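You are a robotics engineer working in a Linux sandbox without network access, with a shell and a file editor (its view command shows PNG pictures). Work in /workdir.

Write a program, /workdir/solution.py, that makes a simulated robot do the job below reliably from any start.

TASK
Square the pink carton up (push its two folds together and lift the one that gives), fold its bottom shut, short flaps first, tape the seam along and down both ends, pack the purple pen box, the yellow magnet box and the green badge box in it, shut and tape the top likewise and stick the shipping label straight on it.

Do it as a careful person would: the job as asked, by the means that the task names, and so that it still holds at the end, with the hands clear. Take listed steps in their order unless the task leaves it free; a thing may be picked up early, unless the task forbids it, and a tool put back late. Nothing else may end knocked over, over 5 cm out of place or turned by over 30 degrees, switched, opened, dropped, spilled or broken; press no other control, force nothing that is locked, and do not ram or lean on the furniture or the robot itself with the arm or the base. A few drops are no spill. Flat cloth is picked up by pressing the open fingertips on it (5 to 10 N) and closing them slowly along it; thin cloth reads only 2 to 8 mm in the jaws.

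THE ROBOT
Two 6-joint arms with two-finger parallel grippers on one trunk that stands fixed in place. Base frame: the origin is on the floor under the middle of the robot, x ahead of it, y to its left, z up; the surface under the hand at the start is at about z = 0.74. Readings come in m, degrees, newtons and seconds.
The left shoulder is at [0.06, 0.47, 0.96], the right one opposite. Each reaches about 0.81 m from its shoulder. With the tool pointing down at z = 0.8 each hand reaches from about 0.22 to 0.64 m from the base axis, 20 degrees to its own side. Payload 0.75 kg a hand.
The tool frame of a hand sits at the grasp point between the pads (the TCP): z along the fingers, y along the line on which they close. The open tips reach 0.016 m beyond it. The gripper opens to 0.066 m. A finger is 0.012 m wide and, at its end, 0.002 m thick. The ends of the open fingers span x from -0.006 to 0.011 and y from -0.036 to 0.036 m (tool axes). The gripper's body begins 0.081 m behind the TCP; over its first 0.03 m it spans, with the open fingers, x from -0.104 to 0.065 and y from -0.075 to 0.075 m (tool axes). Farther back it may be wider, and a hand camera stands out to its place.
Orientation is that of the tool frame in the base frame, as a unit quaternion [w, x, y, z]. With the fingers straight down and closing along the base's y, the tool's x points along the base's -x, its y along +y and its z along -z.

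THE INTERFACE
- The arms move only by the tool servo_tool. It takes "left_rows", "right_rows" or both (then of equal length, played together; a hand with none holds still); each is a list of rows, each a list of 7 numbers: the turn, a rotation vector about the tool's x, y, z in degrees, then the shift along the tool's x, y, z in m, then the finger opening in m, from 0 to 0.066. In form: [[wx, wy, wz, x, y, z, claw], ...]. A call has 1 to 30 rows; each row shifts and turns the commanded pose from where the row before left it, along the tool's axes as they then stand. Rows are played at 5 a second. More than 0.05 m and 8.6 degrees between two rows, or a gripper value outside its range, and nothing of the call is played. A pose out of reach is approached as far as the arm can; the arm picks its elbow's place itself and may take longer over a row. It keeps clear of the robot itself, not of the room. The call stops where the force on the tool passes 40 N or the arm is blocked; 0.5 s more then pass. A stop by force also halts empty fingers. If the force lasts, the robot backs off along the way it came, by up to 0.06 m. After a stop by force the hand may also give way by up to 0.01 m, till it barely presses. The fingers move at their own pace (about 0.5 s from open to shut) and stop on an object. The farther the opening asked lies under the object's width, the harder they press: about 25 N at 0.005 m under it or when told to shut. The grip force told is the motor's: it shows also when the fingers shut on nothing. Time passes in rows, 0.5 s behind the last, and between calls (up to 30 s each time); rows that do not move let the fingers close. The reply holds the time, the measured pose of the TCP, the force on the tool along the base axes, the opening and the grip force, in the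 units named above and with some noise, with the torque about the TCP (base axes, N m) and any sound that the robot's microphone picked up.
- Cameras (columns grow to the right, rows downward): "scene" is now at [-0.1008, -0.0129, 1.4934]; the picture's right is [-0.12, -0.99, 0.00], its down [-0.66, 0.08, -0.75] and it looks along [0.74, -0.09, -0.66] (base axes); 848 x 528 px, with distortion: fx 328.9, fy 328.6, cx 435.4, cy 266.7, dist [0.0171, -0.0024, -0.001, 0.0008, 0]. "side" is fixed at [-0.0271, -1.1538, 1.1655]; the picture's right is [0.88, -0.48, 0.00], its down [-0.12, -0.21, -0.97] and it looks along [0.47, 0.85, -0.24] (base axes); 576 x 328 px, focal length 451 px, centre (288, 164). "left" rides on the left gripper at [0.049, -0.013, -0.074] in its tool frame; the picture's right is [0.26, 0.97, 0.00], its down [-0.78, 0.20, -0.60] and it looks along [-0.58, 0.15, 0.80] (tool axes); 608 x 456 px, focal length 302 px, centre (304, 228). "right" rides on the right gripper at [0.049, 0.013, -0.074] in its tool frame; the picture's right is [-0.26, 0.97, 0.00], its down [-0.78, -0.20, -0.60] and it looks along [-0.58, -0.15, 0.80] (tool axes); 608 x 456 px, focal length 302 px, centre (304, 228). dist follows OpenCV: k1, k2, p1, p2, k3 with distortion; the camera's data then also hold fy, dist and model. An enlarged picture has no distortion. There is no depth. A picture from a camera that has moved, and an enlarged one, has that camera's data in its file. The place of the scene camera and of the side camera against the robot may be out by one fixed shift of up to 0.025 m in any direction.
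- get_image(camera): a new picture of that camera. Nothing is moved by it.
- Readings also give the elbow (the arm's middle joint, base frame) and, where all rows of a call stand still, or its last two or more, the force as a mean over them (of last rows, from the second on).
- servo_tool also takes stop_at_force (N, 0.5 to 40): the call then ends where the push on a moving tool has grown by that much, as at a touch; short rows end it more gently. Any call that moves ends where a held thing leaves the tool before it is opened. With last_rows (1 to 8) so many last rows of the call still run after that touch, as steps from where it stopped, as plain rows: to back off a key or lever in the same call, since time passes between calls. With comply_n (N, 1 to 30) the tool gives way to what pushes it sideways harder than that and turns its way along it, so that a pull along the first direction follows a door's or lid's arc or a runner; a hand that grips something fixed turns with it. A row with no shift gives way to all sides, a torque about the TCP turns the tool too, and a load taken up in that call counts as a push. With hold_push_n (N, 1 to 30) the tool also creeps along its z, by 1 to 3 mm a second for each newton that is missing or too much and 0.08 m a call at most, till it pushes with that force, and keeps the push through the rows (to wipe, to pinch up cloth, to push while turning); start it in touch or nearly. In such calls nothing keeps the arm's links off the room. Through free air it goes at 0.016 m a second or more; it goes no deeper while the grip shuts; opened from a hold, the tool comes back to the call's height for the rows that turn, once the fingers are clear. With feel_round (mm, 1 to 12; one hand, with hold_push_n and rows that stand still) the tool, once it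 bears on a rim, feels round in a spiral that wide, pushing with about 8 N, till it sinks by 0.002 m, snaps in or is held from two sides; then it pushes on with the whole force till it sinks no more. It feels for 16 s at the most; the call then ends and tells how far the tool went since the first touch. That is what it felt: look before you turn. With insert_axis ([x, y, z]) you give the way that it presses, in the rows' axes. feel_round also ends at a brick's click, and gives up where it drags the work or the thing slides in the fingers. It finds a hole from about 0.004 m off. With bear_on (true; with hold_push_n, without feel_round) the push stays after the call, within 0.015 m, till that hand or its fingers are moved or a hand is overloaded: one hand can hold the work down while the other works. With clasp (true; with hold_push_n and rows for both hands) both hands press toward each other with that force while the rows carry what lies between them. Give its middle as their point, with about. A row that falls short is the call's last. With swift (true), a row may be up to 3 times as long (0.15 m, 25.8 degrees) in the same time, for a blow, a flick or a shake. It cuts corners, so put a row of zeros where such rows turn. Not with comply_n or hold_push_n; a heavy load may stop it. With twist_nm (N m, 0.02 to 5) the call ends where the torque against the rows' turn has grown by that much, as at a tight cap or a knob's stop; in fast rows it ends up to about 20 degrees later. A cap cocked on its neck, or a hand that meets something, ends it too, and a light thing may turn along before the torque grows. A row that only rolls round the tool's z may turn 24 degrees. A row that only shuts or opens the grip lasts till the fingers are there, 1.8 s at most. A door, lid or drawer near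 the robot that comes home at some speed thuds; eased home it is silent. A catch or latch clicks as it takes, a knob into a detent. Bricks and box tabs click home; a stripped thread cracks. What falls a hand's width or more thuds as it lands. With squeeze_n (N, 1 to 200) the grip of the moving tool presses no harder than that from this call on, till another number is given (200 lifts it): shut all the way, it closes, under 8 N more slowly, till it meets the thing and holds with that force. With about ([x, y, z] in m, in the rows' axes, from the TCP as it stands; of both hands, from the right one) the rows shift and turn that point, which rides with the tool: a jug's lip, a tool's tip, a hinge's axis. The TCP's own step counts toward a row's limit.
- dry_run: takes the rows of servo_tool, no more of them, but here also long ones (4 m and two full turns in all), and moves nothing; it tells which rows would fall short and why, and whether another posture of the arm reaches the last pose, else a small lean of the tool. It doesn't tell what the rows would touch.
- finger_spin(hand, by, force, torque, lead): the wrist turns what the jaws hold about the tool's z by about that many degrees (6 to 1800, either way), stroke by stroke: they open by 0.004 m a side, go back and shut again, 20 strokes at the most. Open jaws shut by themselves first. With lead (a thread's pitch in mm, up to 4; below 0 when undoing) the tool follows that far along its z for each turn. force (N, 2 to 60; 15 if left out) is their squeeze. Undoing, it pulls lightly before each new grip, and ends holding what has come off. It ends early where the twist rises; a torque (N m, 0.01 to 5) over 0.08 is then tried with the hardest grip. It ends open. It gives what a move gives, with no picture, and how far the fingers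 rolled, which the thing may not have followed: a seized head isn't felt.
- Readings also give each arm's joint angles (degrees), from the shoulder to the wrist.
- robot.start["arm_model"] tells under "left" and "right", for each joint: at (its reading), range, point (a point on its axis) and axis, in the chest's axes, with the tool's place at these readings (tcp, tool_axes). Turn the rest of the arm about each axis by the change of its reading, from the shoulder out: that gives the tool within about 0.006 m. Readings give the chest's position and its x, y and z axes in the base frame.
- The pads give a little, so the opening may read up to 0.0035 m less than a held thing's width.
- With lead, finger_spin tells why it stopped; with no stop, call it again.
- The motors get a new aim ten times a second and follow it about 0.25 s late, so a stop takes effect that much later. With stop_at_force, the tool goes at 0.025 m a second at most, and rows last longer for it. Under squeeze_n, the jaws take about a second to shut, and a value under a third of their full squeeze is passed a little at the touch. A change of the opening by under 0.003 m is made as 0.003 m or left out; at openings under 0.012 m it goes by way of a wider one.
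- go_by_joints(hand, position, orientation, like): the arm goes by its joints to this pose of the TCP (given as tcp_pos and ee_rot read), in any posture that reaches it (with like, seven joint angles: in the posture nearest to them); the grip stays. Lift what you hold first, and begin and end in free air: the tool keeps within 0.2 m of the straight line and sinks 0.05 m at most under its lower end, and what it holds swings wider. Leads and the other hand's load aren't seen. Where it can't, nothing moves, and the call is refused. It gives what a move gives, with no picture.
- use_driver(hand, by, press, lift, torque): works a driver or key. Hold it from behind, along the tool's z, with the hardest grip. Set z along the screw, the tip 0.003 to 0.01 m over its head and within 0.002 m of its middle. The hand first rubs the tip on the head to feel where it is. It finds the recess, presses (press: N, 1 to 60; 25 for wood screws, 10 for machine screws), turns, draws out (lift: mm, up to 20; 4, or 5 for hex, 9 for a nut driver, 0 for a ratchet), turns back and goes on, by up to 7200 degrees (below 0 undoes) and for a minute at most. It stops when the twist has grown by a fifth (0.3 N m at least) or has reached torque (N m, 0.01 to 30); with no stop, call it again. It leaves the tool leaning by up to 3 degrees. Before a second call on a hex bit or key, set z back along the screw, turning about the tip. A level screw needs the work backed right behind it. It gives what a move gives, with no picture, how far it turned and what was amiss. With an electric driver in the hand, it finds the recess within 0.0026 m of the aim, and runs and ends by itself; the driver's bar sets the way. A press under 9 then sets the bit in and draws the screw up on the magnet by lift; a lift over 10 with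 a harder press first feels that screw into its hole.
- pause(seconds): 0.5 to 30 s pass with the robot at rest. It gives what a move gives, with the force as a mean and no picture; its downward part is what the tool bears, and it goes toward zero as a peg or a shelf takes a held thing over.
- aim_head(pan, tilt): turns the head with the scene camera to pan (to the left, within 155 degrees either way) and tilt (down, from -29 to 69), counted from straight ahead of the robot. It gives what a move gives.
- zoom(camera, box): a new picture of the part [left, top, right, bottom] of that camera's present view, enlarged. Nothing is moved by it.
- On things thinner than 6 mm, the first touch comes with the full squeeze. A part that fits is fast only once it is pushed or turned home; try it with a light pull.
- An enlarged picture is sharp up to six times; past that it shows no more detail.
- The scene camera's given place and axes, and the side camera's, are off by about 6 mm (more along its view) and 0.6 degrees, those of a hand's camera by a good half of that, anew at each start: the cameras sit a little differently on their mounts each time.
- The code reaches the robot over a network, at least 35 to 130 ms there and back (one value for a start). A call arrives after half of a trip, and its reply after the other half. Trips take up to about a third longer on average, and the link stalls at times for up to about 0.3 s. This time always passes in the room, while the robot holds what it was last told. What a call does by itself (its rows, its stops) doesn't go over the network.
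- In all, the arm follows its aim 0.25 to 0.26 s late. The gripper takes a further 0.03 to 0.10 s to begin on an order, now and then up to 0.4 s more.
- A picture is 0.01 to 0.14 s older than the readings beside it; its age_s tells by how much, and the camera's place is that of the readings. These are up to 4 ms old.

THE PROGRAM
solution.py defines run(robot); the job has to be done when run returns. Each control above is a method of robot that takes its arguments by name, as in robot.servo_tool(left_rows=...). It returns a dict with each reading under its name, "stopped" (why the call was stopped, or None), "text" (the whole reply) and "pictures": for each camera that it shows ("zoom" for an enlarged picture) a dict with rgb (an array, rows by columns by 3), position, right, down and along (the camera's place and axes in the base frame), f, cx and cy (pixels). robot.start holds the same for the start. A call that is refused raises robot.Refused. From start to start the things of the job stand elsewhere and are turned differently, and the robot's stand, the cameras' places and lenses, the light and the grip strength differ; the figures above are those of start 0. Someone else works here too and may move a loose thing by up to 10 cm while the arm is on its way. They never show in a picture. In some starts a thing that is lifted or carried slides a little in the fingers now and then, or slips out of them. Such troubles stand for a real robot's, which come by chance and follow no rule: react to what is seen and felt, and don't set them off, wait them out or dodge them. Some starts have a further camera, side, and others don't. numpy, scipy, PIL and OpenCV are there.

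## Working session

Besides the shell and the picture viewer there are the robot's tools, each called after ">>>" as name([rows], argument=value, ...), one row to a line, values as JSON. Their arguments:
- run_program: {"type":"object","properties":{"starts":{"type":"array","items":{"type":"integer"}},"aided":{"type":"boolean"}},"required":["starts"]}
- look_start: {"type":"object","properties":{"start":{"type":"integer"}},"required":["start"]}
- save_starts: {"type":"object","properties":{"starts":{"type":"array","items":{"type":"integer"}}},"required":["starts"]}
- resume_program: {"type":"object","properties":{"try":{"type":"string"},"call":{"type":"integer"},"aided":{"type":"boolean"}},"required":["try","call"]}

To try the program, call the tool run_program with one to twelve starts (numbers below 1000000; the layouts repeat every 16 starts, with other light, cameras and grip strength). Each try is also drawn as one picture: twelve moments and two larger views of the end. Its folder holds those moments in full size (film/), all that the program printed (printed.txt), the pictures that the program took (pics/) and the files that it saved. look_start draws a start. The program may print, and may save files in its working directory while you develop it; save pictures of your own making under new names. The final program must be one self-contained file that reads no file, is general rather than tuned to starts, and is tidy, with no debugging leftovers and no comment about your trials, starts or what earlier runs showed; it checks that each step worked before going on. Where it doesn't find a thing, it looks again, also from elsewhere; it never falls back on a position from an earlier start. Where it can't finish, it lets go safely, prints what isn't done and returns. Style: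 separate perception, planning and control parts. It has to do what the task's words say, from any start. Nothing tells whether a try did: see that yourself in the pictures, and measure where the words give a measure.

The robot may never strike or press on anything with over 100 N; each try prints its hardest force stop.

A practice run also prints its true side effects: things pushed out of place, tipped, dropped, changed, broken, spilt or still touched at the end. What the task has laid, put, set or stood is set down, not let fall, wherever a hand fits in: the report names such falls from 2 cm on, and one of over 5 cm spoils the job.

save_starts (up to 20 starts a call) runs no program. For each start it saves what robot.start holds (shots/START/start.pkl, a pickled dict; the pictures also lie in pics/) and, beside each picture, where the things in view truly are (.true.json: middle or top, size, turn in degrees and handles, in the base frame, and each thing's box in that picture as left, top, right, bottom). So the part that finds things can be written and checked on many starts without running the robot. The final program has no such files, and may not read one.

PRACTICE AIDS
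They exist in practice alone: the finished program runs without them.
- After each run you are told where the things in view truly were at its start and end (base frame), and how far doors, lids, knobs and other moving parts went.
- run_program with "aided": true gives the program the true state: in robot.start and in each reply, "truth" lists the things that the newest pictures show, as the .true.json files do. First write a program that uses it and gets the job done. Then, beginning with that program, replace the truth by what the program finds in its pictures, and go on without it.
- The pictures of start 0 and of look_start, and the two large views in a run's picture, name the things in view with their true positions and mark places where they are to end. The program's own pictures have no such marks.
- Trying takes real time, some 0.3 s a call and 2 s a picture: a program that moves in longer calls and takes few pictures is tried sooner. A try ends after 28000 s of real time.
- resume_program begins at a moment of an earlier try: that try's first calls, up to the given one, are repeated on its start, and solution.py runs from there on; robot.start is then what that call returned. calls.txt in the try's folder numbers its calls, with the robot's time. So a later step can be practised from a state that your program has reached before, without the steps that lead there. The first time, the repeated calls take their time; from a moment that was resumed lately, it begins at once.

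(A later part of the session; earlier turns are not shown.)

```bash
cd /workdir; head -c 29000 dev/job.py
```

```text
from vision import *

# ------------------------------------------------------- control of the job

HOME = {hand: Way(np.array([0.33, 0.47 * s, 1.09]), leaning(X, 12), OPEN, np.zeros(3)) for hand, s in HANDS.items()}


def see(*tags): pass  # dev
def part(plans, first, last=None):
    return {hand: ways[first:last] for hand, ways in plans.items()}


class Hands(Arms):
    """The moves that every step uses."""

    def enter(self, **plans):
        """Bring hands through free air to the first of their ways, in the posture that suits them all."""
        ways = {hand: in_a_row(plan) for hand, plan in plans.items()}
        for hand, w in ways.items():
            posture, room = best_posture(hand, w)
            if room < 5: print('   room', hand, round(room))  # dev
            require(posture is not None, f'the {hand} arm does not reach its work')
            self.jump(hand, w[0].p, w[0].R, posture)
        self.move(**{hand: w[0] for hand, w in ways.items()})
        self.settle(*ways)

    def home(self, *hands):
        for hand in hands:
            self[hand].contact, self[hand].load = Z * TIP, []
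            self.jump(hand, HOME[hand].p, HOME[hand].R, [0, 0, 90, 0, 70, 0])

    def bear(self, *hands):
        """Shift the hands' ways along their push to where they meet the work, so that the push is as planned."""
        arms = [self[hand] for hand in hands]
        before = arms[0].way.p
        for _ in range(3):
            past = np.clip(np.mean([arm.miss @ unit(arm.way.push) for arm in arms]), -0.012, 0.012)
            print('   bear', hands, round(past * 1000))  # dev
            if abs(past) < 0.002:
                break
            self.move(**{arm.hand: Way(arm.way.p + unit(arm.way.push) * past) for arm in arms}, speed=0.05)
        return arms[0].way.p - before

    def withdraw(self, hand, wider=0.016):
        """From wherever it is: let go, draw back and up, and go home."""
        arm = self[hand]
        arm.contact, arm.load = Z * TIP, []
        for back in (0.04, 0.02, 0):
            try:
                arm.replan()
                if arm.p[2] < 1.05:
                    self.fingers(hand, min(OPEN, arm.gap + wider))
                    self.move(**{hand: plan_retreat(hand, arm.q, back)}, speed=0.1)
                return self.home(hand)
            except Trouble as trouble:
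                print(f'While the {hand} hand drew back: {trouble}')


class TapeGun:
    """Takes the tape gun in the right hand, runs it over the carton and lays it back."""

    POSTURE = [-11, 10, 105, -170, -60, -10]

    def __init__(self, hands, eyes):
        self.hands, self.eyes, self.arm = hands, eyes, hands['right']
        self.place = self.look(*Eyes.WHOLE)
        self.hold = self.track = self.level = self.firm = self.gap = None
        self.taken = False

    def look(self, *where):
        roller, self.axes = self.eyes.find('tape gun', find_lying_gun, *(where or (self.place.at(-0.13, 0.03), 0.15)))
        self.lying = Place(roller, heading(self.axes[:, 0]))
        return self.lying

    def is_in_place(self):
        """Where someone else has shifted the gun, that is its place from then on."""
        lying, on_plate = self.look(), self.axes[2, 2] > 0
        if on_plate and not self.taken and not lying.near(self.place, 0.03, 45) and lying.near(self.place, 0.15, 45):
            self.place = self.place._replace(middle=lying.middle)
        self.taken = not (on_plate and lying.near(self.place, 0.03, 9))
        return not self.taken

    def fetch(self, carton):
        """Bring a gun that has fallen back toward its place; held lightly, it hangs and can be laid on its plate."""
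        hands = self.hands
        down, carry, lay = plan = choose_gun_fetch(self.lying.middle, self.axes, self.place, carton)
        hands.fingers('right', OPEN)
        hands.enter(right=plan)
        hands.move(right=down[1])
        hands.settle('right')
        hands.move(right=down[2], speed=0.05)
        hands.fingers('right', SHUT, 12)
        see('gun fetched', 'right')  # dev
        require(self.arm.gap > 0.012, 'the fingers have missed the tape gun')
        hands.move(right=carry, speed=0.1)
        see('gun hangs', 'right')  # dev
        hands.fingers('right', SHUT)
        hands.move(right=lay, speed=0.08)
        see('gun laid', 'right')  # dev
        hands.withdraw('right', OPEN)

    @property
    def held(self):
        return self.hold is not None and 0.015 < self.arm.gap < 0.036

    def take(self, carton):
        require(self.is_in_place(), 'the tape gun is out of its place')
        hands, lying = self.hands, self.lying
        down, up = plan_gun_lift(lying)
        hands.jump('right', down[0].p, down[0].R, self.POSTURE)
        require(self.look().near(lying, 0.008, 3), 'the tape gun has moved')
        hands.move(right=down[:2])
        hands.settle('right')
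        hands.move(right=down[2], speed=0.05)
        hands.fingers('right', SHUT)
        see('gun gripped', 'right')  # dev
        self.hold, self.track, self.level, self.taken = FRESH_HOLD, carton, carton.middle[2], True
        require(self.held, 'the fingers have missed the tape gun')
        self.firm = float(np.clip((self.arm.reading['right_finger_force'] - 20) / 8, 0, 1))
        hands.move(right=up[:-1], speed=0.1, turn=25, rest=0)
        self.arm.contact, self.arm.load = self.hold.roller, [(self.hold.roller + self.hold.axes @ GUN_MASS, -Z * GUN_WEIGHT)]
        hands.move(right=up[-1:] + plan_gun_approach(carton, self.hold))
        self.gap = self.arm.gap

    def sight(self):
        """See how the gun sits in the fingers."""
        arm = self.arm
        view = self.eyes.view(arm.p - Z * 0.06, 0.16)
        hold = find_held_gun(view, self.track, self.hold, arm.p, arm.R, arm.way.push)
        require(hold is not None, 'the tape gun does not show where it should')
        self.hold = hold
        require(np.all(np.abs(hold.slid) < [0.022, 0.01, 0.012]), 'the tape gun has slid in the fingers')

    def roll(self, *stances, twist=0.0, **how):
        """Take the gun through stances along its track, the hand twisted round the handle; gives what was heard."""
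        hold = self.hold.twisted(twist)
        self.hands.sounds, self.arm.contact = '', hold.roller
        self.hands.move(right=[plan_tape(self.track, hold, *stance) for stance in stances], **{'speed': 0.035, **how})
        see('gun rolled', self, stances[-1], twist)  # dev
        return self.hands.sounds

    def takes(self, *stances, **how):
        """Whether the tape is heard to unroll on the way."""
        heard = self.roll(*stances, **how)
        require('snap' not in heard, 'the tape has torn')
        return 'rip' in heard

    def shift_track(self, by):
        self.track = self.track._replace(middle=self.track.middle + by)

    @property
    def pried(self):
        """Degrees by which the gun has turned in a weak grip, prying the fingers apart."""
        return float(np.clip((self.arm.gap - self.gap - 0.0003) * GUN_PRY, 0, 25))

    def press_end(self, end, stance, tries):
        """Press the roller on the far (1) or the near (-1) end, each time harder and twisting the hand on; gives whether the tape takes."""
        for k in range(tries):
            self.shift_track(-self.track.u * end * 0.004 * (k > 0))
            if self.takes(stance, twist=end * (self.pried + min(self.pried, 3)) * (k > 0), speed=0.03, rest=2):
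                return True
        return False

    def dab_far_end(self, z, tries):
        """The roller sinks below z as it is pressed on, and the more so in a weak grip."""
        self.sight()
        self.roll((0.156, z, -32))
        self.hands.settle('right')
        return self.takes((0.142, z, -33)) or self.press_end(1, (0.136, z, -33, -4.8, 1.5), tries)

    def up_far_end(self):
        """Begin the strip low on the far end, press it on again higher up, and take it round the edge."""
        track, low = self.track._replace(middle=self.track.at(0 if self.level > UPRIGHT else 0.005)), -0.024 - 0.01 * self.firm
        self.track = track._replace(middle=track.at(0, -0.005))
        self.roll((0.162, low, -15), speed=0.08)
        dabs = int(self.dab_far_end(low, 2))
        for below, z in ((low, low + 0.022), (low + 0.022, low + 0.03)):
            if dabs < 2:
                self.roll((0.15, below, -30), (0.156, z, -20))
                dabs += self.dab_far_end(z, 2 if dabs else 3)
        require(dabs, 'the tape does not take on the far end')
        self.track = track
        self.takes((0.142, -0.012, -30), (0.139, 0.01, -14), (0.134, 0.03, -5), speed=0.03)
        for _ in range(3):
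            taken = self.land(0.102)
            if self.arm.miss @ (self.track.u - Z) < 0.011:
                break
            self.shift_track(-self.track.u * 0.01)
        if not taken:
            self.land_again(0.102)

    def land(self, u, aside=0.0, force=6):
        """Lift the roller, aim it and set it on the seam; steered under load, the gun would swing in the fingers."""
        tilt = top_tilt(u)
        taken = self.takes((u + 0.008, 0.028, tilt - 6, -0.5, 0, aside))
        self.sight()
        return self.takes((u + 0.006, 0.028, tilt - 5, -0.5, 0, aside), (u, 0.014, tilt - 2, -0.5, 1, aside),
                          (u, 0.012, tilt, -0.5, force, aside), speed=0.03) or taken

    def land_again(self, u):
        self.shift_track(self.track.a * next((aside for aside in (0, -0.01, 0.01, 0) if self.land(u, aside, 8)), 0))

    def bear(self):
        self.shift_track(self.hands.bear('right'))
        require(self.track.middle[2] > self.level - 0.024, 'the roller is not on the top')

    def along_top(self, *stops):
        for u in stops:
            self.bear()
            if not self.takes((u, 0.012, top_tilt(u), 0, 5 + self.firm)):
                self.land_again(u)

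    def down_near_end(self):
        """Feel for the near edge, roll down the end and tip the blade onto the tape."""
        self.bear()
        for u in np.arange(-0.11, -0.2, -0.012).round(3).tolist():
            self.roll((u, 0.012, 45, 0, 5 + self.firm))
            if self.arm.miss @ (self.track.u + Z) < -0.007:
                break
        else:
            raise Trouble('the roller does not find the near edge')
        self.shift_track(self.track.u * (u + 0.127))
        steep = 66 if self.level > UPRIGHT else 61
        self.roll((-0.137, -0.012, steep - 4), (-0.137, -0.032, steep))
        for _ in range(3):
            if self.arm.miss[2] > 0.008:
                self.shift_track(-self.track.u * 0.012)
                self.roll((-0.137, -0.032, steep))
        self.hands.move(left=Way(push=self.hands['left'].way.push - self.track.u * 2.5))
        require(self.press_end(-1, (-0.136, -0.032, steep + 1, 3.3, 1.4), 7), 'the tape does not take on the near end')
        self.roll((-0.136, -0.05, steep, 4, 1.6), twist=-self.pried, speed=0.03)
        require(any('snap' in self.roll((-0.136, -0.05, tilt, 3), twist=-self.pried, turn=12) for tilt in (48, 43, 38, 33, 28)),
                'the blade does not cut')

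    def put_back(self):
        """From anywhere on its track; the left hand leaves the carton once the gun is clear of it."""
        hands = self.hands
        down, up = plan_gun_lift(self.place._replace(middle=self.place.at(-GUN_CREEP)), self.hold.slid)
        if self.arm.load:
            clear, back = plan_gun_return(self.track, self.hold, self.arm.tip)
            hands.move(right=clear, speed=0.08)
            hands.withdraw('left')
            hands.move(right=back + up[-1:])
            hands.move(right=up[-2], speed=0.05)
            self.arm.contact, self.arm.load = Z * TIP, []
            hands.move(right=up[-3::-1], speed=0.1, turn=25, rest=0)
        hands.move(right=down[2]._replace(grip=SHUT, push=-Z * 2), speed=0.1, turn=25)
        see('gun laid', 'right')  # dev
        self.hold = None
        hands.fingers('right', 0.05)
        hands.move(right=down[1::-1], speed=0.1)
        hands.home('right')


class Job:
    """The steps of the job. Each looks at how things stand, acts, and looks again."""

    def __init__(self, robot):
        self.hands = Hands(robot)
        self.eyes = Eyes(self.hands)

    def steps(self):
        return [('look round', self.survey), ('make room', self.clear_table), ('square the carton up', self.stand_up),
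                ('shut and tape its bottom', self.seal), ('turn it over', self.turn_over),
                *((f'pack the {name} box', partial(self.pack, name)) for name in BOXES),
                ('shut and tape its top', self.seal), ('stick the label on', self.stick_label), ('put the tape gun back', self.tidy_gun)]

    def achieve(self, check, act, trouble, tries=4):
        """Act till the check finds that it has worked."""
        for _ in range(tries):
            if check():
                return
            try:
                act()
            except Trouble as setback:
                print(f'Setback: {setback}')
                see('setback')  # dev
                self.withdraw()
        require(check(), trouble)

    def withdraw(self):
        for hand in ('right', 'left'):
            self.hands.withdraw(hand)

    def hand_look(self, hand, plan):
        self.hands.enter(**{hand: plan})
        view = self.eyes.hand_view(hand)
        self.hands.home(hand)
        return view

    # ---- getting ready

    def survey(self):
        eyes = self.eyes
        self.hands.home(*HANDS)
        eyes.balance()
        self.achieve(lambda: eyes.correction.any(), self.calibrate, 'the fingertips are not to be seen', 2)
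        for hand in HANDS:
            self.achieve(lambda: self.hands[hand].offset[5], partial(self.calibrate_roll, hand), f'the {hand} camera does not see the carton', 3)
        eyes.decoys = find_decoys(eyes.view(*eyes.WHOLE))
        self.front = max(0.4, eyes.find("table's edge", find_table_edge) + 0.095)
        self.label = eyes.find('label', find_fed_label)
        self.gun = TapeGun(self.hands, eyes)
        print('   front', self.front, 'label', self.label, 'gun', self.gun.place)  # dev

    def calibrate(self):
        """Show the fingertips to the head's camera, and learn how the camera and the joints truly stand."""
        hands, sightings = self.hands, []
        for hand in HANDS:
            hands.fingers(hand, SHUT)
            for way in plan_showing(hand, self.eyes.overview['position']):
                hands.jump(hand, way.p, way.R, best_posture(hand, [way])[0])
                sightings += self.eyes.sighting(hand)
            hands.home(hand)
        found = calibration(sightings)
        require(found is not None, 'the sightings of the fingertips do not agree')
        self.eyes.correction, offsets = found
        for hand, offset in offsets.items():
            hands[hand].correct(np.r_[offset[:5], 0])
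        print('   calibration', len(sightings), self.eyes.correction, offsets)  # dev

    def calibrate_roll(self, hand):
        """The hand's camera sees the carton turned by as much as the last joint is off."""
        hands, eyes = self.hands, self.eyes
        _, tube, opening = eyes.find('carton', find_tube)
        misfit, seen, _ = match_tube(self.hand_look(hand, plan_overlook(hand, tube.middle, 0.19)), tube.middle, tube.yaw, opening, 1)
        print('   roll offset', hand, round(misfit, 3), np.round((seen.middle - tube.middle) * 1000), round(seen.yaw - tube.yaw, 1))  # dev
        require(misfit < 0.06 and seen.near(tube, 0.05, 10) and eyes.find('carton', find_tube)[1].near(tube, 0.006, 1.5), 'the cameras do not agree')
        hands[hand].correct(np.r_[np.zeros(5), HANDS[hand] * wrap(tube.yaw - seen.yaw)])

    def obstacles(self, name):
        feeder = Place(self.label.at(0.012), self.label.yaw, (0.145, 0.12))
        return [box for other, box in self.boxes.items() if other != name] + [feeder]

    def pick(self, name, pitch, others, then=()):
        """Take a box in the left hand; gives the box's frame, and the hand's pitch and roll on it."""
        hands = self.hands
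        box, pitch, roll = choose_box_grip(self.boxes[name], others, pitch)
        hands.enter(left=[plan_box_grip(box, pitch, roll, above, OPEN) for above in (0.09, 0, 0.09)] + list(then))
        hands.move(left=plan_box_grip(box, pitch, roll, 0.06))
        hands.settle('left')
        seen = self.eyes.find(f'{name} box', lambda view: find_box(view, name), box.middle, 0.16)
        print('   box', name, box, 'again', np.round((seen.middle - box.middle) * 1000), round(wrap(seen.yaw - box.yaw, 90)), pitch, roll)  # dev
        require(seen.near(box, 0.012, 10, 90), f'the {name} box has moved')
        hands.move(left=plan_box_grip(box, pitch, roll, -0.002), speed=0.07)
        hands.fingers('left', SHUT, 12)
        see('box gripped', 'left')  # dev
        require(hands['left'].gap > box.size[1] - 0.008, f'the fingers have missed the {name} box')
        return box, pitch, roll

    def set_down(self, spot, pitch, roll, height):
        """Lift the box in the left hand to a height, and put it on the table."""
        hands = self.hands
        hands.shift('left', Z * (spot.middle[2] + height - hands['left'].tip[2]))
        hands.move(left=[plan_box_grip(spot, pitch, roll, above) for above in (height, 0.012)], turn=60)
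        hands.move(left=plan_box_grip(spot, pitch, roll, -0.003), speed=0.04)
        hands.fingers('left', OPEN)
        hands.shift('left', Z * 0.09)
        hands.home('left')

    def clear_table(self):
        """Move the boxes out of the left hand's way."""
        def in_the_way():
            return [name for name, box in self.boxes.items() if outline(box)[:, 1].min() < 0.21]

        def is_clear():
            self.boxes = self.eyes.boxes(BOXES)
            return not in_the_way()

        def park():
            name = max(in_the_way(), key=lambda name: self.boxes[name].middle[1])
            box, pitch, roll = self.pick(name, 0, self.obstacles(name))
            self.set_down(plan_parking(box, self.obstacles(name)), pitch, roll, 0.055)

        self.achieve(is_clear, park, 'the boxes are in the way', 9)

    # ---- squaring up

    def drag(self, flat, goal):
        hands, plans = self.hands, {hand: plan_drag(flat, goal, hand) for hand in HANDS}
        hands.enter(**plans)
        hands.move(**part(plans, 1, 3))
        hands.move(**part(plans, 3, -2), speed=0.06, turn=15)
        hands.move(**part(plans, -2))
        hands.home(*HANDS)

    def pop(self, flat):
        """Push the two folds together, the right one upward, and rock the fingers till that fold gives."""
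        hands, u = self.hands, flat.u
        fold = flat.at(-(LENGTH + CARD) / 2, 0, 0.004)
        span = u * (LENGTH + WIDTH + CARD) + Z * 0.005

        def beside(off, above, left_push=(0, 0, 0), right_push=(0, 0, 0)):
            return {'left': plan_fold(flat, 'left', fold - u * off + Z * above, 10, left_push),
                    'right': plan_fold(flat, 'right', fold + span + u * off + Z * above, 10, right_push)}

        def press(tilt, force, more):
            hands.move(left=plan_fold(flat, 'left', fold, 23.6 + tilt + more, u * force - Z * 5),
                       right=plan_fold(flat, 'right', fold + rot(flat.a, -tilt) @ span, 17.4 - tilt + more, rot(flat.a, -tilt) @ u * -force),
                       speed=0.06, turn=15)
            see('pressed', flat, (tilt, force, more))  # dev
            return np.linalg.norm(hands['right'].tip - hands['left'].tip)

        hands.enter(left=[plan_fold(flat, 'left', fold - u * 0.02 + Z * z, lean) for z, lean in ((0.09, 20), (0, 10), (0, 47))],
                    right=[beside(0.02, z)['right'] for z in (0.09, 0)])
        hands.move(**beside(0.018, 0.015))
        hands.settle(*HANDS)
        hands.move(**beside(0.018, 0, -Z * 3, -Z), speed=0.05)
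        hands.move(**beside(0, 0, u * 6 - Z * 3, -u * 6), speed=0.04)
        shut = press(10, 6, -12)
        rocking = [(force, more * sign) for force, sign in ((9, 1), (10.5, -1), (12, 1)) for more in range(-9, 10, 3)]
        require(any(press(12, force, more) < shut - 0.011 for force, more in rocking), 'the fold does not give')

    def take_corner(self, flat, angle):
        """Put the hands to a tube that is partly open."""
        fold = flat.at(-(LENGTH + CARD) / 2, 0, 0.004)
        left, right = plan_fold(flat, 'left', fold, 38), plan_corner(flat, fold, angle, np.zeros(3))
        plans = {hand: [lifted(way, Z * above - flat.u * HANDS[hand] * 0.025) for above in (0.09, 0)]
                 for hand, way in (('left', left), ('right', right))}
        self.hands.enter(**plans)
        self.hands.move(**part(plans, 1), speed=0.08)
        self.hands.move(left=left, right=right, speed=0.04)

    def open_out(self, flat, first):
        """Lift the fold till the tube is square, and on beyond, so that it springs back no further than square."""
        hands, u = self.hands, flat.u
        fold, slide = flat.at(-(LENGTH + CARD) / 2, 0, 0.004), np.clip(flat.middle[1] + 0.17, 0, 0.08)
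        for angle in (angle for angle in (45, 60, 75, 92) if angle > first):
            share = min(1, (angle - first) / (80 - first))
            hands.move(left=plan_fold(flat, 'left', fold + u * slide * share, 38 + 9 * share, u * 5 - Z * 1.5),
                       right=plan_corner(flat, fold + u * slide * share, angle, -u * 3 - Z * angle / 30), speed=0.08, rest=0)
        fold = fold + u * ((hands['left'].tip - fold) @ u)
        hands.move(right=plan_corner(flat, fold, 94, -u * 2 - Z * 7), speed=0.06)
        see('square', 'left', 'right')  # dev
        hands.move(left=[lifted(hands['left'].way, by) for by in (-u * 0.04, -u * 0.12 + Z * 0.2)])
        hands.move(right=plan_corner(flat, fold, 106, -u - Z * 9), speed=0.05)
        hands.move(right=[plan_corner(flat, fold + u * 0.01, angle, -Z * 8) for angle in (120, 130, 138)], speed=0.06)
        see('overbent', 'right')  # dev
        hands.call('pause', seconds=4)
        hands.move(right=[lifted(plan_corner(flat, fold, angle, 0), (u + Z) * off)
                          for angle, off in ((130, 0.01), (115, 0.02), (100, 0.03), (85, 0.05))], speed=0.1)
        hands.home(*HANDS)

    def square(self):
        goal = Place(np.array([self.front, -0.11, TABLE]), -90)

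        def is_square():
            _, self.tube, self.opening = self.eyes.find('carton', find_tube)
            print('   tube', self.tube, self.opening)  # dev
            return self.opening > 72

        def push_and_lift():
            self.clear_table()
            flat = Place(np.r_[self.tube.at(-WIDTH / 2 * cosd(self.opening))[:2], TABLE], self.tube.yaw)
            if self.opening < 12 and not flat.near(goal, 0.018, 5):
                return self.drag(flat, goal)
            for hand in HANDS:
                self.hands[hand].contact = fold_contact(hand)
            if self.opening < 12:
                self.pop(flat)
            else:
                self.take_corner(flat, self.opening)
            self.open_out(flat, max(25, self.opening))

        self.achieve(is_square, push_and_lift, 'the carton does not stay square', 10)

    def stand_up(self):
        """Square the carton, and stand it on its top flaps."""
        hands, goal = self.hands, self.side_place(ON_FLAPS)
        self.carton, self.flaps = None, {'left': 0, 'right': 0, 'near': 0, 'far': 0}

        def stands():
            self.carton = self.carton and self.eyes.find('carton', lambda view: find_standing(view, goal, self.flaps))
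            return bool(self.carton)

        def swing():
            self.square()
            ways = plan_stand_up(self.tube, goal)
            hands.enter(left=ways)
            hands.move(left=ways[1])
            hands.settle('left')
            hands.move(left=ways[2], speed=0.08)
            hands.fingers('left', SHUT, 15)
            see('flap pinched', 'left')  # dev
            require(hands['left'].gap > 0.0015, 'the fingers have missed the flap')
            self.carton = goal
            hands.move(left=ways[3:8], speed=0.1, turn=30)
            hands.move(left=ways[8], speed=0.03)
            see('stood', 'left')  # dev
            hands.fingers('left', 0.04)
            hands.move(left=ways[9:], speed=0.1)
            hands.home('left')

        self.achieve(stands, swing, 'the carton does not stand')

    # ---- shutting and taping

    def look(self, **flaps):
        """Find the carton and its flaps, which are thought to stand at the given angles."""
        self.carton, self.flaps = self.eyes.carton(self.carton, {**self.flaps, **flaps})
        return self.carton

    def side_place(self, height):
        return Place(np.array([self.front + 0.01, -0.055, height]), -72)

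    def bring(self, goal, spread=False):
        """Draw the carton to goal by its long flaps and, if asked, bend them outward; by its walls where they lean in."""
        hands, spreading = self.hands, [spread]

        def carry():
            plans = {hand: plan_carry(self.carton, goal, hand, float(np.clip(-self.flaps[hand], -10, 35)), spreading[0]) for hand in HANDS}
            take, draw, bend, leave = ({hand: plans[hand][k] for hand in HANDS} for k in range(4))
            hands.enter(**plans)
            hands.move(**take, speed=0.08)
            hands.move(**{hand: Way(grip=SHUT) for hand in HANDS}, rest=5, options={'squeeze_n': 12})
            see('flaps pinched', 'left', 'right')  # dev
            require(all(hands[hand].gap > 0.0015 for hand in HANDS), 'the fingers have missed a flap')
            hands.move(**draw, speed=0.08, turn=25)
            self.carton = goal
            hands.move(**{hand: Way(grip=0.03) for hand in HANDS}, options={'squeeze_n': 200})
            if spreading[0]:
                hands.move(**bend, speed=0.06, rest=8)
                self.flaps.update(left=-15, right=-15)
                spreading[0] = False
            hands.move(**leave, speed=0.08)
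            hands.home(*HANDS)

        def slide():
            plans = plan_slide(self.carton, goal)
            hands.enter(**plans)
            hands.move(**part(plans, 1, 2))
            hands.move(**part(plans, 2, 3), speed=0.04)
            hands.bear(*HANDS)
            hands.move(**part(plans, 3, -2), speed=0.05, turn=20)
            self.carton = goal
            hands.move(**part(plans, -2), speed=0.1)
            hands.home(*HANDS)

        self.achieve(lambda: self.look().near(goal, 0.02, 7) and not spreading[0], lambda: slide() if self.long_flaps_in() else carry(),
                     'the carton cannot be drawn into place')

    def long_flaps_in(self):
        return max(self.flaps['left'], self.flaps['right']) > 25

    def shut_short_flaps(self):
        """Fold both well past shut and hold them there, so that they spring back no further than shut."""
        hands, empty = self.hands, self.carton.middle[2] > UPRIGHT
        self.bring(self.side_place(self.carton.middle[2]), empty or max(self.flaps['left'], self.flaps['right']) > -4)
        ways = {'left': plan_short_flap(self.carton, 'left', 148 if empty else 138), 'right': plan_short_flap(self.carton, 'right', 148)}
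        hands.enter(**{hand: [lifted(w[0], Z * 0.04)] + w for hand, w in ways.items()})
        hands.move(**ways, speed=0.06, turn=30)
        see('short flaps', 'left', 'right')  # dev
        hands.call('pause', seconds=25)
        hands.move(**{hand: [lifted(w[5], Z * 0.005), lifted(w[4], Z * 0.02), lifted(w[4], Z * 0.11)] for hand, w in ways.items()}, speed=0.08)
        hands.home(*HANDS)
        self.look(near=85, far=85)
        require(min(self.flaps['near'], self.flaps['far']) > 55, 'a short flap has stayed open')

    def shut_long_flaps(self):
        """One after the other; in the end the left hand holds both down."""
        hands, carton, empty = self.hands, self.carton, self.carton.middle[2] > UPRIGHT
        plans = {'left': plan_back_stop(carton) if empty else plan_wedge(carton), 'right': plan_first_flap(carton)}
        hands.enter(right=plans['right'], left=plans['left'] + ([] if empty else plan_climb(carton)) + plan_second_flap(carton) + plan_straddle(carton))
        hands.move(**part(plans, 1, 3), speed=0.06)
        if not empty:
            sunk = hands.bear('left')
            plans['left'] = [way._replace(p=way.p + sunk) for way in plans['left']]
        hands.move(**part(plans, 3), speed=0.06)
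        see('first flap', 'left', 'right')  # dev
        require(np.linalg.norm(hands['right'].miss) < 0.025, 'the right flap has jammed')
        require(self.look(right=90).near(carton, 0.03, 10), 'the carton has slid away from the hand')
        carton, held = self.carton, hands['right'].way
        hands.move(left=plans['left'][1] if empty else plan_climb(carton))
        hands.move(left=plan_second_flap(carton), right=[held._replace(push=held.push + carton.a * brace) for brace in (0, 1.5, 3.5, 2, 0)], speed=0.05)
        see('second flap', 'left', 'right')  # dev
        require(np.linalg.norm(hands['left'].miss) < 0.02
```

```bash
cd /workdir; tail -c +29001 dev/job.py; cat dev/core.py
```

```text
5, 'the left flap has jammed')
        hands.call('pause', seconds=5)
        straddle = plan_straddle(self.look(left=90))
        hands.move(left=straddle[:-2], speed=0.1)
        hands.settle('left')
        hands.move(left=straddle[-2:], speed=0.05)
        hands.move(right=[lifted(held, Z * 0.01), lifted(held, Z * 0.1 - carton.a * 0.06)])
        hands.home('right')
        see('straddle', 'left')  # dev
        self.look()
        require(min(self.flaps['left'], self.flaps['right']) > 65, 'a long flap has sprung open')

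    def tape(self):
        hands, gun, carton = self.hands, self.gun, self.carton
        try:
            gun.take(carton)
            gun.up_far_end()
            gun.along_top(0.065, 0.03)
            beside = plan_side_hold(carton)
            hands.move(left=beside[:-1], speed=0.12)
            hands.move(left=beside[-1], speed=0.05)
            gun.along_top(-0.01, -0.05, -0.09)
            gun.down_near_end()
        finally:
            if gun.held:
                gun.put_back()

    def tidy_gun(self):
        self.achieve(self.gun.is_in_place, lambda: self.gun.fetch(self.look()), 'the tape gun cannot be brought to its place', 6)

    def seal(self):
        """Shut the flaps that point up, the short ones first, and tape the seam."""
        def is_sealed():
            carton = self.look()
            view = self.eyes.view(carton.middle, 0.18)
            share = seam_tape(view, carton)
            if share < 0.15:
                self.flaps.update({side: min(self.flaps[side], 50) for side in HANDS})
                self.look()
            return (share > 0.95 and end_is_taped(view, carton, -1)
                    and end_is_taped(self.hand_look('right', plan_far_look(carton)), carton, 1))

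        def shut_and_tape():
            self.tidy_gun()
            if not self.long_flaps_in():
                self.shut_short_flaps()
                see('mark', 'short')  # dev
            self.bring(Place(np.array([self.front, -0.105, self.carton.middle[2]]), -23))
            see('mark', 'work')  # dev
            self.shut_long_flaps()
            see('mark', 'long')  # dev
            self.tape()

        self.achieve(is_sealed, shut_and_tape, 'the seam is not taped', 7)

    # ---- packing and labelling

    def turn_over(self):
        hands, goal = self.hands, Place(np.array([self.front - 0.015, 0, UPRIGHT]), -20)

        def is_turned():
            carton = self.look()
            return seam_tape(self.eyes.view(carton.middle, 0.18), carton) < 0.4

        def clasp_and_turn():
            self.tidy_gun()
            self.clear_table()
            carton = self.look()
            plans = {hand: plan_turn_over(carton, goal, hand) for hand in HANDS}
            hands.enter(**plans)
            hands.move(**part(plans, 1, 2))
            hands.settle(*HANDS)
            hands.move(**part(plans, 2, 3), speed=0.04)
            hands.bear(*HANDS)
            see('clasped', 'left', 'right')  # dev
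            hands.move(**part(plans, 3, -3), speed=0.08, turn=30)
            hands.move(**part(plans, -3, -2), speed=0.03)
            see('turned', 'left', 'right')  # dev
            hands.move(**part(plans, -2), speed=0.1)
            hands.home(*HANDS)

        self.achieve(is_turned, clasp_and_turn, 'the carton cannot be turned over', 3)
        self.carton, self.flaps = goal, dict.fromkeys(self.flaps, 0)
        self.bring(goal._replace(middle=goal.middle + Y * 0.015), True)

    def pack(self, name):
        hands, eyes = self.hands, self.eyes

        def is_packed():
            finder = partial(find_packed, carton=self.look(), name=name)
            self.boxes[name] = (finder(eyes.view(*eyes.WHOLE)) or finder(self.hand_look('right', plan_overlook('right', self.carton.middle, 0.08)))
                                or eyes.find(f'{name} box', finder))
            return self.boxes[name] is True

        def put_in():
            carton, size = self.carton, self.boxes[name].size
            ways = [plan_packing(carton, name, size, above) for above in (0.21, 0.11, 0.07, 0.02)]
            box, pitch, roll = self.pick(name, PACKING[name][2], self.obstacles(name) + [carton], ways)
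            width = hands['left'].gap
            try:
                hands.move(left=[plan_box_grip(box, pitch, roll, 0.21)] + ways[:2], turn=50)
                hands.settle('left')
                hands.move(left=ways[2:] + [plan_packing(carton, name, size, -0.002, 1.5)], speed=0.06)
                see('box in', 'left')  # dev
                require(hands['left'].miss[2] < 0.012, f'the {name} box does not go down')
            except Trouble:
                if hands['left'].gap > width - 0.008:
                    self.set_down(box, pitch, roll, 0.21)
                raise
            hands.fingers('left', min(OPEN, width + 0.014))
            hands.move(left=ways[::-1], speed=0.1)
            hands.home('left')

        self.achieve(is_packed, put_in, f'the {name} box is not in the carton', 6)
        del self.boxes[name]

    def stick_label(self):
        hands = self.hands

        def is_stuck():
            top = self.look().middle[2] + LID
            view = self.eyes.view(self.carton.middle, 0.18)
            self.stuck = find_label(view, view.masks['pink'], top)
            print('   label on carton', self.stuck, self.carton)  # dev
            return self.stuck is not None

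        def press(spot, *us):
            for u in us:
                hands.move(right=[plan_smoothing(spot, u, *step) for step in ((0.018,), (0, 6), (0, 6))], speed=0.06)
                if u != 0:
                    hands.move(right=plan_smoothing(spot, u, 0.018), rest=0)

        def peel_and_lay():
            label = self.eyes.find('label', find_fed_label, self.label.at(0.012), 0.13)
            (take, peel, lay), spot = plan_labelling(label, self.carton), label_spot(self.carton)
            hands.enter(left=take + peel + lay)
            hands.move(left=take[1])
            hands.settle('left')
            hands.move(left=take[2], speed=0.04)
            hands.fingers('left', SHUT)
            see('label pinched', 'left')  # dev
            hands.move(left=peel, speed=0.05)
            hands.move(left=lay[:2])
            left_behind = find_fed_label(self.eyes.view(label.at(0.012), 0.13))
            require(not (left_behind and left_behind.near(label, 0.015, 10)), 'the label has stayed on its feeder')
            hands.settle('left')
            see('label over', 'left')  # dev
            hands.move(left=lay[2:5], speed=0.03)
            hands.enter(right=[plan_smoothing(spot, 0.04, 0.08), plan_smoothing(spot, -0.04, 0)])
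            press(spot, 0.04, 0)
            hands.move(left=lay[5], rest=3)
            hands.move(left=lay[6], speed=0.04)
            hands.move(left=lay[7])
            hands.home('left')
            hands.move(right=plan_smoothing(spot, 0, 0.018), rest=0)
            press(spot, -0.04)
            hands.move(right=plan_smoothing(spot, -0.04, 0.1))
            hands.home('right')

        self.achieve(is_stuck, peel_and_lay, 'the label is not on the carton', 3)
        require(abs(wrap(self.stuck.yaw - self.carton.yaw, 180)) < 6, 'the label is askew')


def run(robot):
    job = Job(robot)
    steps = job.steps()
    for k, (_, step) in enumerate(steps):
        try:
            step()
        except Trouble as trouble:
            job.withdraw()
            print(f'Stopped: {trouble}. Not done: ' + '; '.join(name for name, _ in steps[k:]) + '.')
            return
    print('The carton is packed, taped and labelled.')
from collections import namedtuple
from functools import partial
from itertools import product

import cv2
import numpy as np
from scipy.spatial.transform import Rotation

X, Y, Z = np.eye(3)
HANDS = {'left': 1, 'right': -1}
OPEN, SHUT, TIP = 0.066, 0.0, 0.016


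class Trouble(Exception):
    """A step did not work."""


class Refusal(Trouble):
    """The robot did not begin a move."""


def require(condition, trouble):
    if not condition:
        raise Trouble(trouble)


# ---------------------------------------------------------------- geometry

def unit(v):
    v = np.asarray(v, float)
    return v / np.linalg.norm(v)


def rot(axis, degrees):
    x, y, z = unit(axis)
    k = np.array([[0, -z, y], [z, 0, -x], [-y, x, 0]])
    a = np.radians(degrees)
    return np.eye(3) + np.sin(a) * k + (1 - np.cos(a)) * k @ k


def sind(a):
    return np.sin(np.radians(a))


def cosd(a):
    return np.cos(np.radians(a))


def wrap(a, period=360):
    return (a + period / 2) % period - period / 2


def heading(v):
    return np.degrees(np.arctan2(v[1], v[0]))


def along(degrees):
    return np.array([cosd(degrees), sind(degrees), 0])


def rotvec(R):
    return Rotation.from_matrix(R).as_rotvec(degrees=True)


def turned(v):
    return Rotation.from_rotvec(v, degrees=True).as_matrix()


def angle_between(A, B):
    return np.linalg.norm(rotvec(A.T @ B))


def slerp(A, B, t):
    return A @ turned(rotvec(A.T @ B) * t)


def frame(z, x=None, y=None):
    """Tool axes with the fingers along z, and x or y as near to the given direction as may be."""
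    z = unit(z)
    x = np.cross(y, z) if x is None else np.asarray(x, float)
    x = unit(x - z * (x @ z))
    return np.column_stack([x, np.cross(z, x), z])


def leaning(direction, lean):
    """Tool axes with the fingers lean degrees from straight down toward direction, the hand's camera below."""
    return frame(direction * sind(lean) - Z * cosd(lean), x=-direction * cosd(lean) - Z * sind(lean))


# -------------------------------------------------------------- kinematics

UPPER_ARM, FOREARM, WRIST, ELBOW_BEND = 0.3059, 0.300, 0.1997, 11.27
JOINT_RANGE = np.array([[-175, 175], [-104, 70], [25, 178], [-175, 175], [-105, 126], [-175, 175]], float)
JOINT_STIFFNESS = np.array([45, 250, 230, 35, 70, 35])     # N m per radian
JOINT_LAG = np.array([0.25, 0.5, 0.45, 0.25, 0.25, 0.25])  # degrees by which friction holds a joint back
LINK_WEIGHTS = (7.5, 4.0, 1.8)                             # N at the elbow, the wrist and the TCP


def shoulder(hand):
    return np.array([0.06, 0.47 * HANDS[hand], 0.96])


def chain(hand, q):
    """The joints' axes, a point on each, and the pose of the TCP."""
    s, base = HANDS[hand], shoulder(hand)
    waist = rot(Z, -s * q[0])
    elbow = base + waist @ rot(Y, q[1] + ELBOW_BEND) @ Z * UPPER_ARM
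    arm = waist @ rot(Y, q[1] + q[2])
    wrist = elbow + arm @ Z * FOREARM
    rolled = arm @ rot(Z, -s * q[3])
    R = rolled @ rot(Y, q[4]) @ rot(Z, -s * q[5])
    axes = np.array([-s * Z, waist @ Y, waist @ Y, -s * arm @ Z, rolled @ Y, -s * R @ Z])
    return axes, np.array([base, base, elbow, wrist, wrist, wrist]), wrist + R @ Z * WRIST, R


def forward(hand, q):
    return chain(hand, q)[2:]


def inverse(hand, p, R, near):
    """The joint angles for a pose, with the wrist turned most like in near; None if it is out of reach."""
    s = HANDS[hand]
    w = p - R @ Z * WRIST - shoulder(hand)
    d = np.linalg.norm(w)
    if not 0.05 < d < UPPER_ARM + FOREARM:
        return None
    upper = np.degrees(np.arccos((UPPER_ARM ** 2 + d * d - FOREARM ** 2) / (2 * UPPER_ARM * d)))
    lower = np.degrees(np.arccos((FOREARM ** 2 + d * d - UPPER_ARM ** 2) / (2 * FOREARM * d)))
    slope = np.degrees(np.arccos(w[2] / d))
    arm = [-s * heading(w), slope - upper - ELBOW_BEND, upper + lower + ELBOW_BEND]
    M = (rot(Z, heading(w)) @ rot(Y, slope + lower)).T @ R
    bend, first, last = np.degrees(np.arccos(np.clip(M[2, 2], -1, 1))), heading(M[:, 2]), heading([-M[2, 0], M[2, 1]])
    options = [np.array(arm + [wrap(-s * (first + flip)), sign * bend, wrap(-s * (last + flip))])
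               for flip, sign in ((0, 1), (180, -1))]
    return min(options, key=lambda q: np.abs(q - near)[3:].sum())


def joint_room(q):
    """Degrees left to the nearest end of a joint's range."""
    return -90.0 if q is None else np.minimum(q - JOINT_RANGE[:, 0], JOINT_RANGE[:, 1] - q).min()


def give(hand, q, loads):
    """Degrees by which the joints yield to the arm's weight and to loads: (point in the tool's axes, force)."""
    axes, points, p, R = chain(hand, q)
    forces = [(at, -weight * Z, joints) for at, weight, joints in zip((points[2], points[3], p), LINK_WEIGHTS, (2, 3, 6))]
    forces += [(p + R @ at, force, 6) for at, force in loads]
    torque = sum((axes * np.cross(at - points, force)).sum(1) * (np.arange(6) < joints) for at, force, joints in forces)
    return np.degrees(torque / JOINT_STIFFNESS)


# ------------------------------------------------------------- arm control

Way = namedtuple('Way', 'p R grip push', defaults=(None, None, None, None))
Way.__doc__ = """Where the TCP is to be, the opening, and the force to be put on what it touches; None keeps a value."""


class Arm:
    """What one arm has been told, and how its soft joints are allowed for."""

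    def __init__(self, hand, reading):
        self.hand, self.offset = hand, np.zeros(6)
        self.read(reading)
        self.grip = OPEN
        self.contact = Z * TIP
        self.load = []
        self.restart()

    def read(self, reading):
        """The joints truly stand by their offsets away from what they read."""
        self.reading = reading
        self.q = np.array(reading[self.hand + '_joint angles'])[[0, 1, 3, 4, 5, 6]] + self.offset
        self.p, self.R = forward(self.hand, self.q)
        self.gap = reading[self.hand + '_finger_gap']
        self.force = np.array(reading.get(self.hand + '_mean force', reading[self.hand + '_force']))

    def correct(self, offset):
        self.offset = self.offset + offset
        self.read(self.reading)
        self.replan()

    def restart(self):
        """Take the pose that is read for the commanded one, as the robot does at the start and after a stop."""
        w, x, y, z = self.reading[self.hand + '_ee_rot']
        self.aim = self.accepted = (np.array(self.reading[self.hand + '_tcp_pos']), Rotation.from_quat([x, y, z, w]).as_matrix())
        self.replan()

    def replan(self):
        """Let the next move begin where the arm is."""
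        self.way = Way(self.p, self.R, self.grip, np.zeros(3))
        self.joints, self.drag, self.trim = self.q, np.zeros(6), np.zeros(6)

    @property
    def tip(self):
        return self.p + self.R @ self.contact

    @property
    def miss(self):
        """How far the tip is from where it was to be."""
        return self.tip - self.way.p - self.way.R @ self.contact

    def aim_at(self, way):
        """The pose to command so that the arm comes to rest at way."""
        q = inverse(self.hand, way.p, way.R, self.joints)
        require(joint_room(q) >= 0, f'the {self.hand} arm does not reach {np.round(way.p, 3)}')
        self.drag = np.clip(self.drag + (q - self.joints) / 0.4, -1, 1)
        self.joints, self.way = q, way
        wanted = q - give(self.hand, q, self.load + [(self.contact, -way.push)]) + self.drag * JOINT_LAG + self.trim - self.offset
        return forward(self.hand, np.clip(wanted, JOINT_RANGE[:, 0] - [0, 0, 8, 0, 0, 0], JOINT_RANGE[:, 1]))


def filled(way, before):
    return Way(*(old if new is None else new for new, old in zip(Way(*way), before)))


def between(a, b, t):
    return Way(a.p + (b.p - a.p) * t, slerp(a.R, b.R, t), b.grip, a.push + (np.asarray(b.push) - a.push) * t)


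class Arms:
    """Moves both arms through poses in the base frame."""

    ROW_TIME, ROWS_A_CALL, ROW_SHIFT, ROW_TURN = 0.2, 30, 0.048, 8.3

    def __init__(self, robot):
        self.robot = robot
        self.arm = {hand: Arm(hand, robot.start) for hand in HANDS}
        self.sounds = ''

    def __getitem__(self, hand):
        return self.arm[hand]

    def call(self, name, **arguments):
        """Use a control of the robot. No move is meant to end in a stop."""
        try:
            reply = getattr(self.robot, name)(**arguments)
        except self.robot.Refused as refusal:
            for arm in self.arm.values():
                arm.aim = arm.accepted
            raise Refusal(f'the robot refused: {refusal}')
        for arm in self.arm.values():
            if arm.hand + '_tcp_pos' in reply:
                arm.read(reply)
            if reply.get('stopped'):
                arm.restart()
            arm.accepted = arm.aim
        self.sounds += ''.join(line for line in reply['text'].split('\n') if line.startswith('heard'))
        require(not reply.get('stopped'), reply.get('stopped'))
        return reply

    def jump(self, hand, p, R, like, halvings=2):
        """Go by the joints, through free air, to the posture most like the given one; in two legs where one is refused."""
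        arm = self[hand]
        posture = inverse(hand, p, R, np.array(like, float))
        require(posture is not None, f'the {hand} arm does not reach {np.round(p, 3)}')
        arm.joints, arm.trim, arm.drag = posture, np.zeros(6), np.sign(posture - arm.q)
        arm.aim = arm.aim_at(Way(p, R, arm.grip, np.zeros(3)))
        x, y, z, w = Rotation.from_matrix(arm.aim[1]).as_quat().tolist()
        try:
            self.call('go_by_joints', hand=hand, position=arm.aim[0].tolist(), orientation=[w, x, y, z], like=np.insert(posture, 2, 0).tolist())
        except Refusal:
            if not halvings:
                raise
            halfway = (arm.q + posture) / 2
            self.jump(hand, np.r_[(arm.p + p)[:2] / 2, max(arm.p[2], p[2])], forward(hand, halfway)[1], halfway, halvings - 1)
            self.jump(hand, p, R, like, halvings - 1)

    def move(self, speed=0.15, turn=38, rest=1, options=None, **ways):
        """Take each named hand through its list of ways, both in step."""
        ways = {hand: w if isinstance(w, list) else [w] for hand, w in ways.items()}
        aims = {hand: [] for hand in ways}
        for k in range(max(map(len, ways.values()))):
            legs = {hand: (self[hand].way, filled(w[min(k, len(w) - 1)], self[hand].way)) for hand, w in ways.items()}
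            seconds = max(max(np.linalg.norm(b.p - a.p) / speed, angle_between(a.R, b.R) / turn,
                              np.linalg.norm(b.push - a.push) / 10) for a, b in legs.values())
            steps = max(1, int(np.ceil(seconds / self.ROW_TIME - 1e-6)))
            for i in range(1, steps + 1):
                for hand, (a, b) in legs.items():
                    aims[hand].append((*self[hand].aim_at(between(a, b, i / steps)), b.grip))
        self.play({hand: a + a[-1:] * rest for hand, a in aims.items()}, options or {})

    def play(self, aims, options):
        rows = {hand: [] for hand in aims}
        for targets in zip(*aims.values()):
            pairs = [(self[hand], target) for hand, target in zip(aims, targets)]
            parts = int(np.ceil(max(max(np.linalg.norm(p - arm.aim[0]) / self.ROW_SHIFT,
                                        angle_between(arm.aim[1], R) / self.ROW_TURN, 1) for arm, (p, R, _) in pairs)))
            for arm, (p, R, grip) in pairs:
                (p0, R0), step = arm.aim, rotvec(arm.aim[1].T @ R) / parts
                rows[arm.hand] += [[*step.tolist(), *((R0 @ turned(step * i)).T @ (p - p0) / parts).tolist(), float(grip)]
                                   for i in range(parts)]
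                arm.aim, arm.grip = (p, R), grip
        for first in range(0, len(next(iter(rows.values()))), self.ROWS_A_CALL):
            batch = {hand + '_rows': r[first:first + self.ROWS_A_CALL] for hand, r in rows.items()}
            self.call('servo_tool', **batch, **options)

    def settle(self, *hands):
        """In free air: take up what is left between the wanted and the read pose."""
        for hand in hands:
            self[hand].trim += np.clip(self[hand].joints - self[hand].q, -3, 3) * 0.8
        self.move(**{hand: Way() for hand in hands})

    def shift(self, hand, by, **how):
        self.move(**{hand: Way(self[hand].way.p + by)}, **how)

    def fingers(self, hand, opening, squeeze=200):
        self.move(**{hand: Way(grip=opening)}, rest=0, options={'squeeze_n': squeeze})
```

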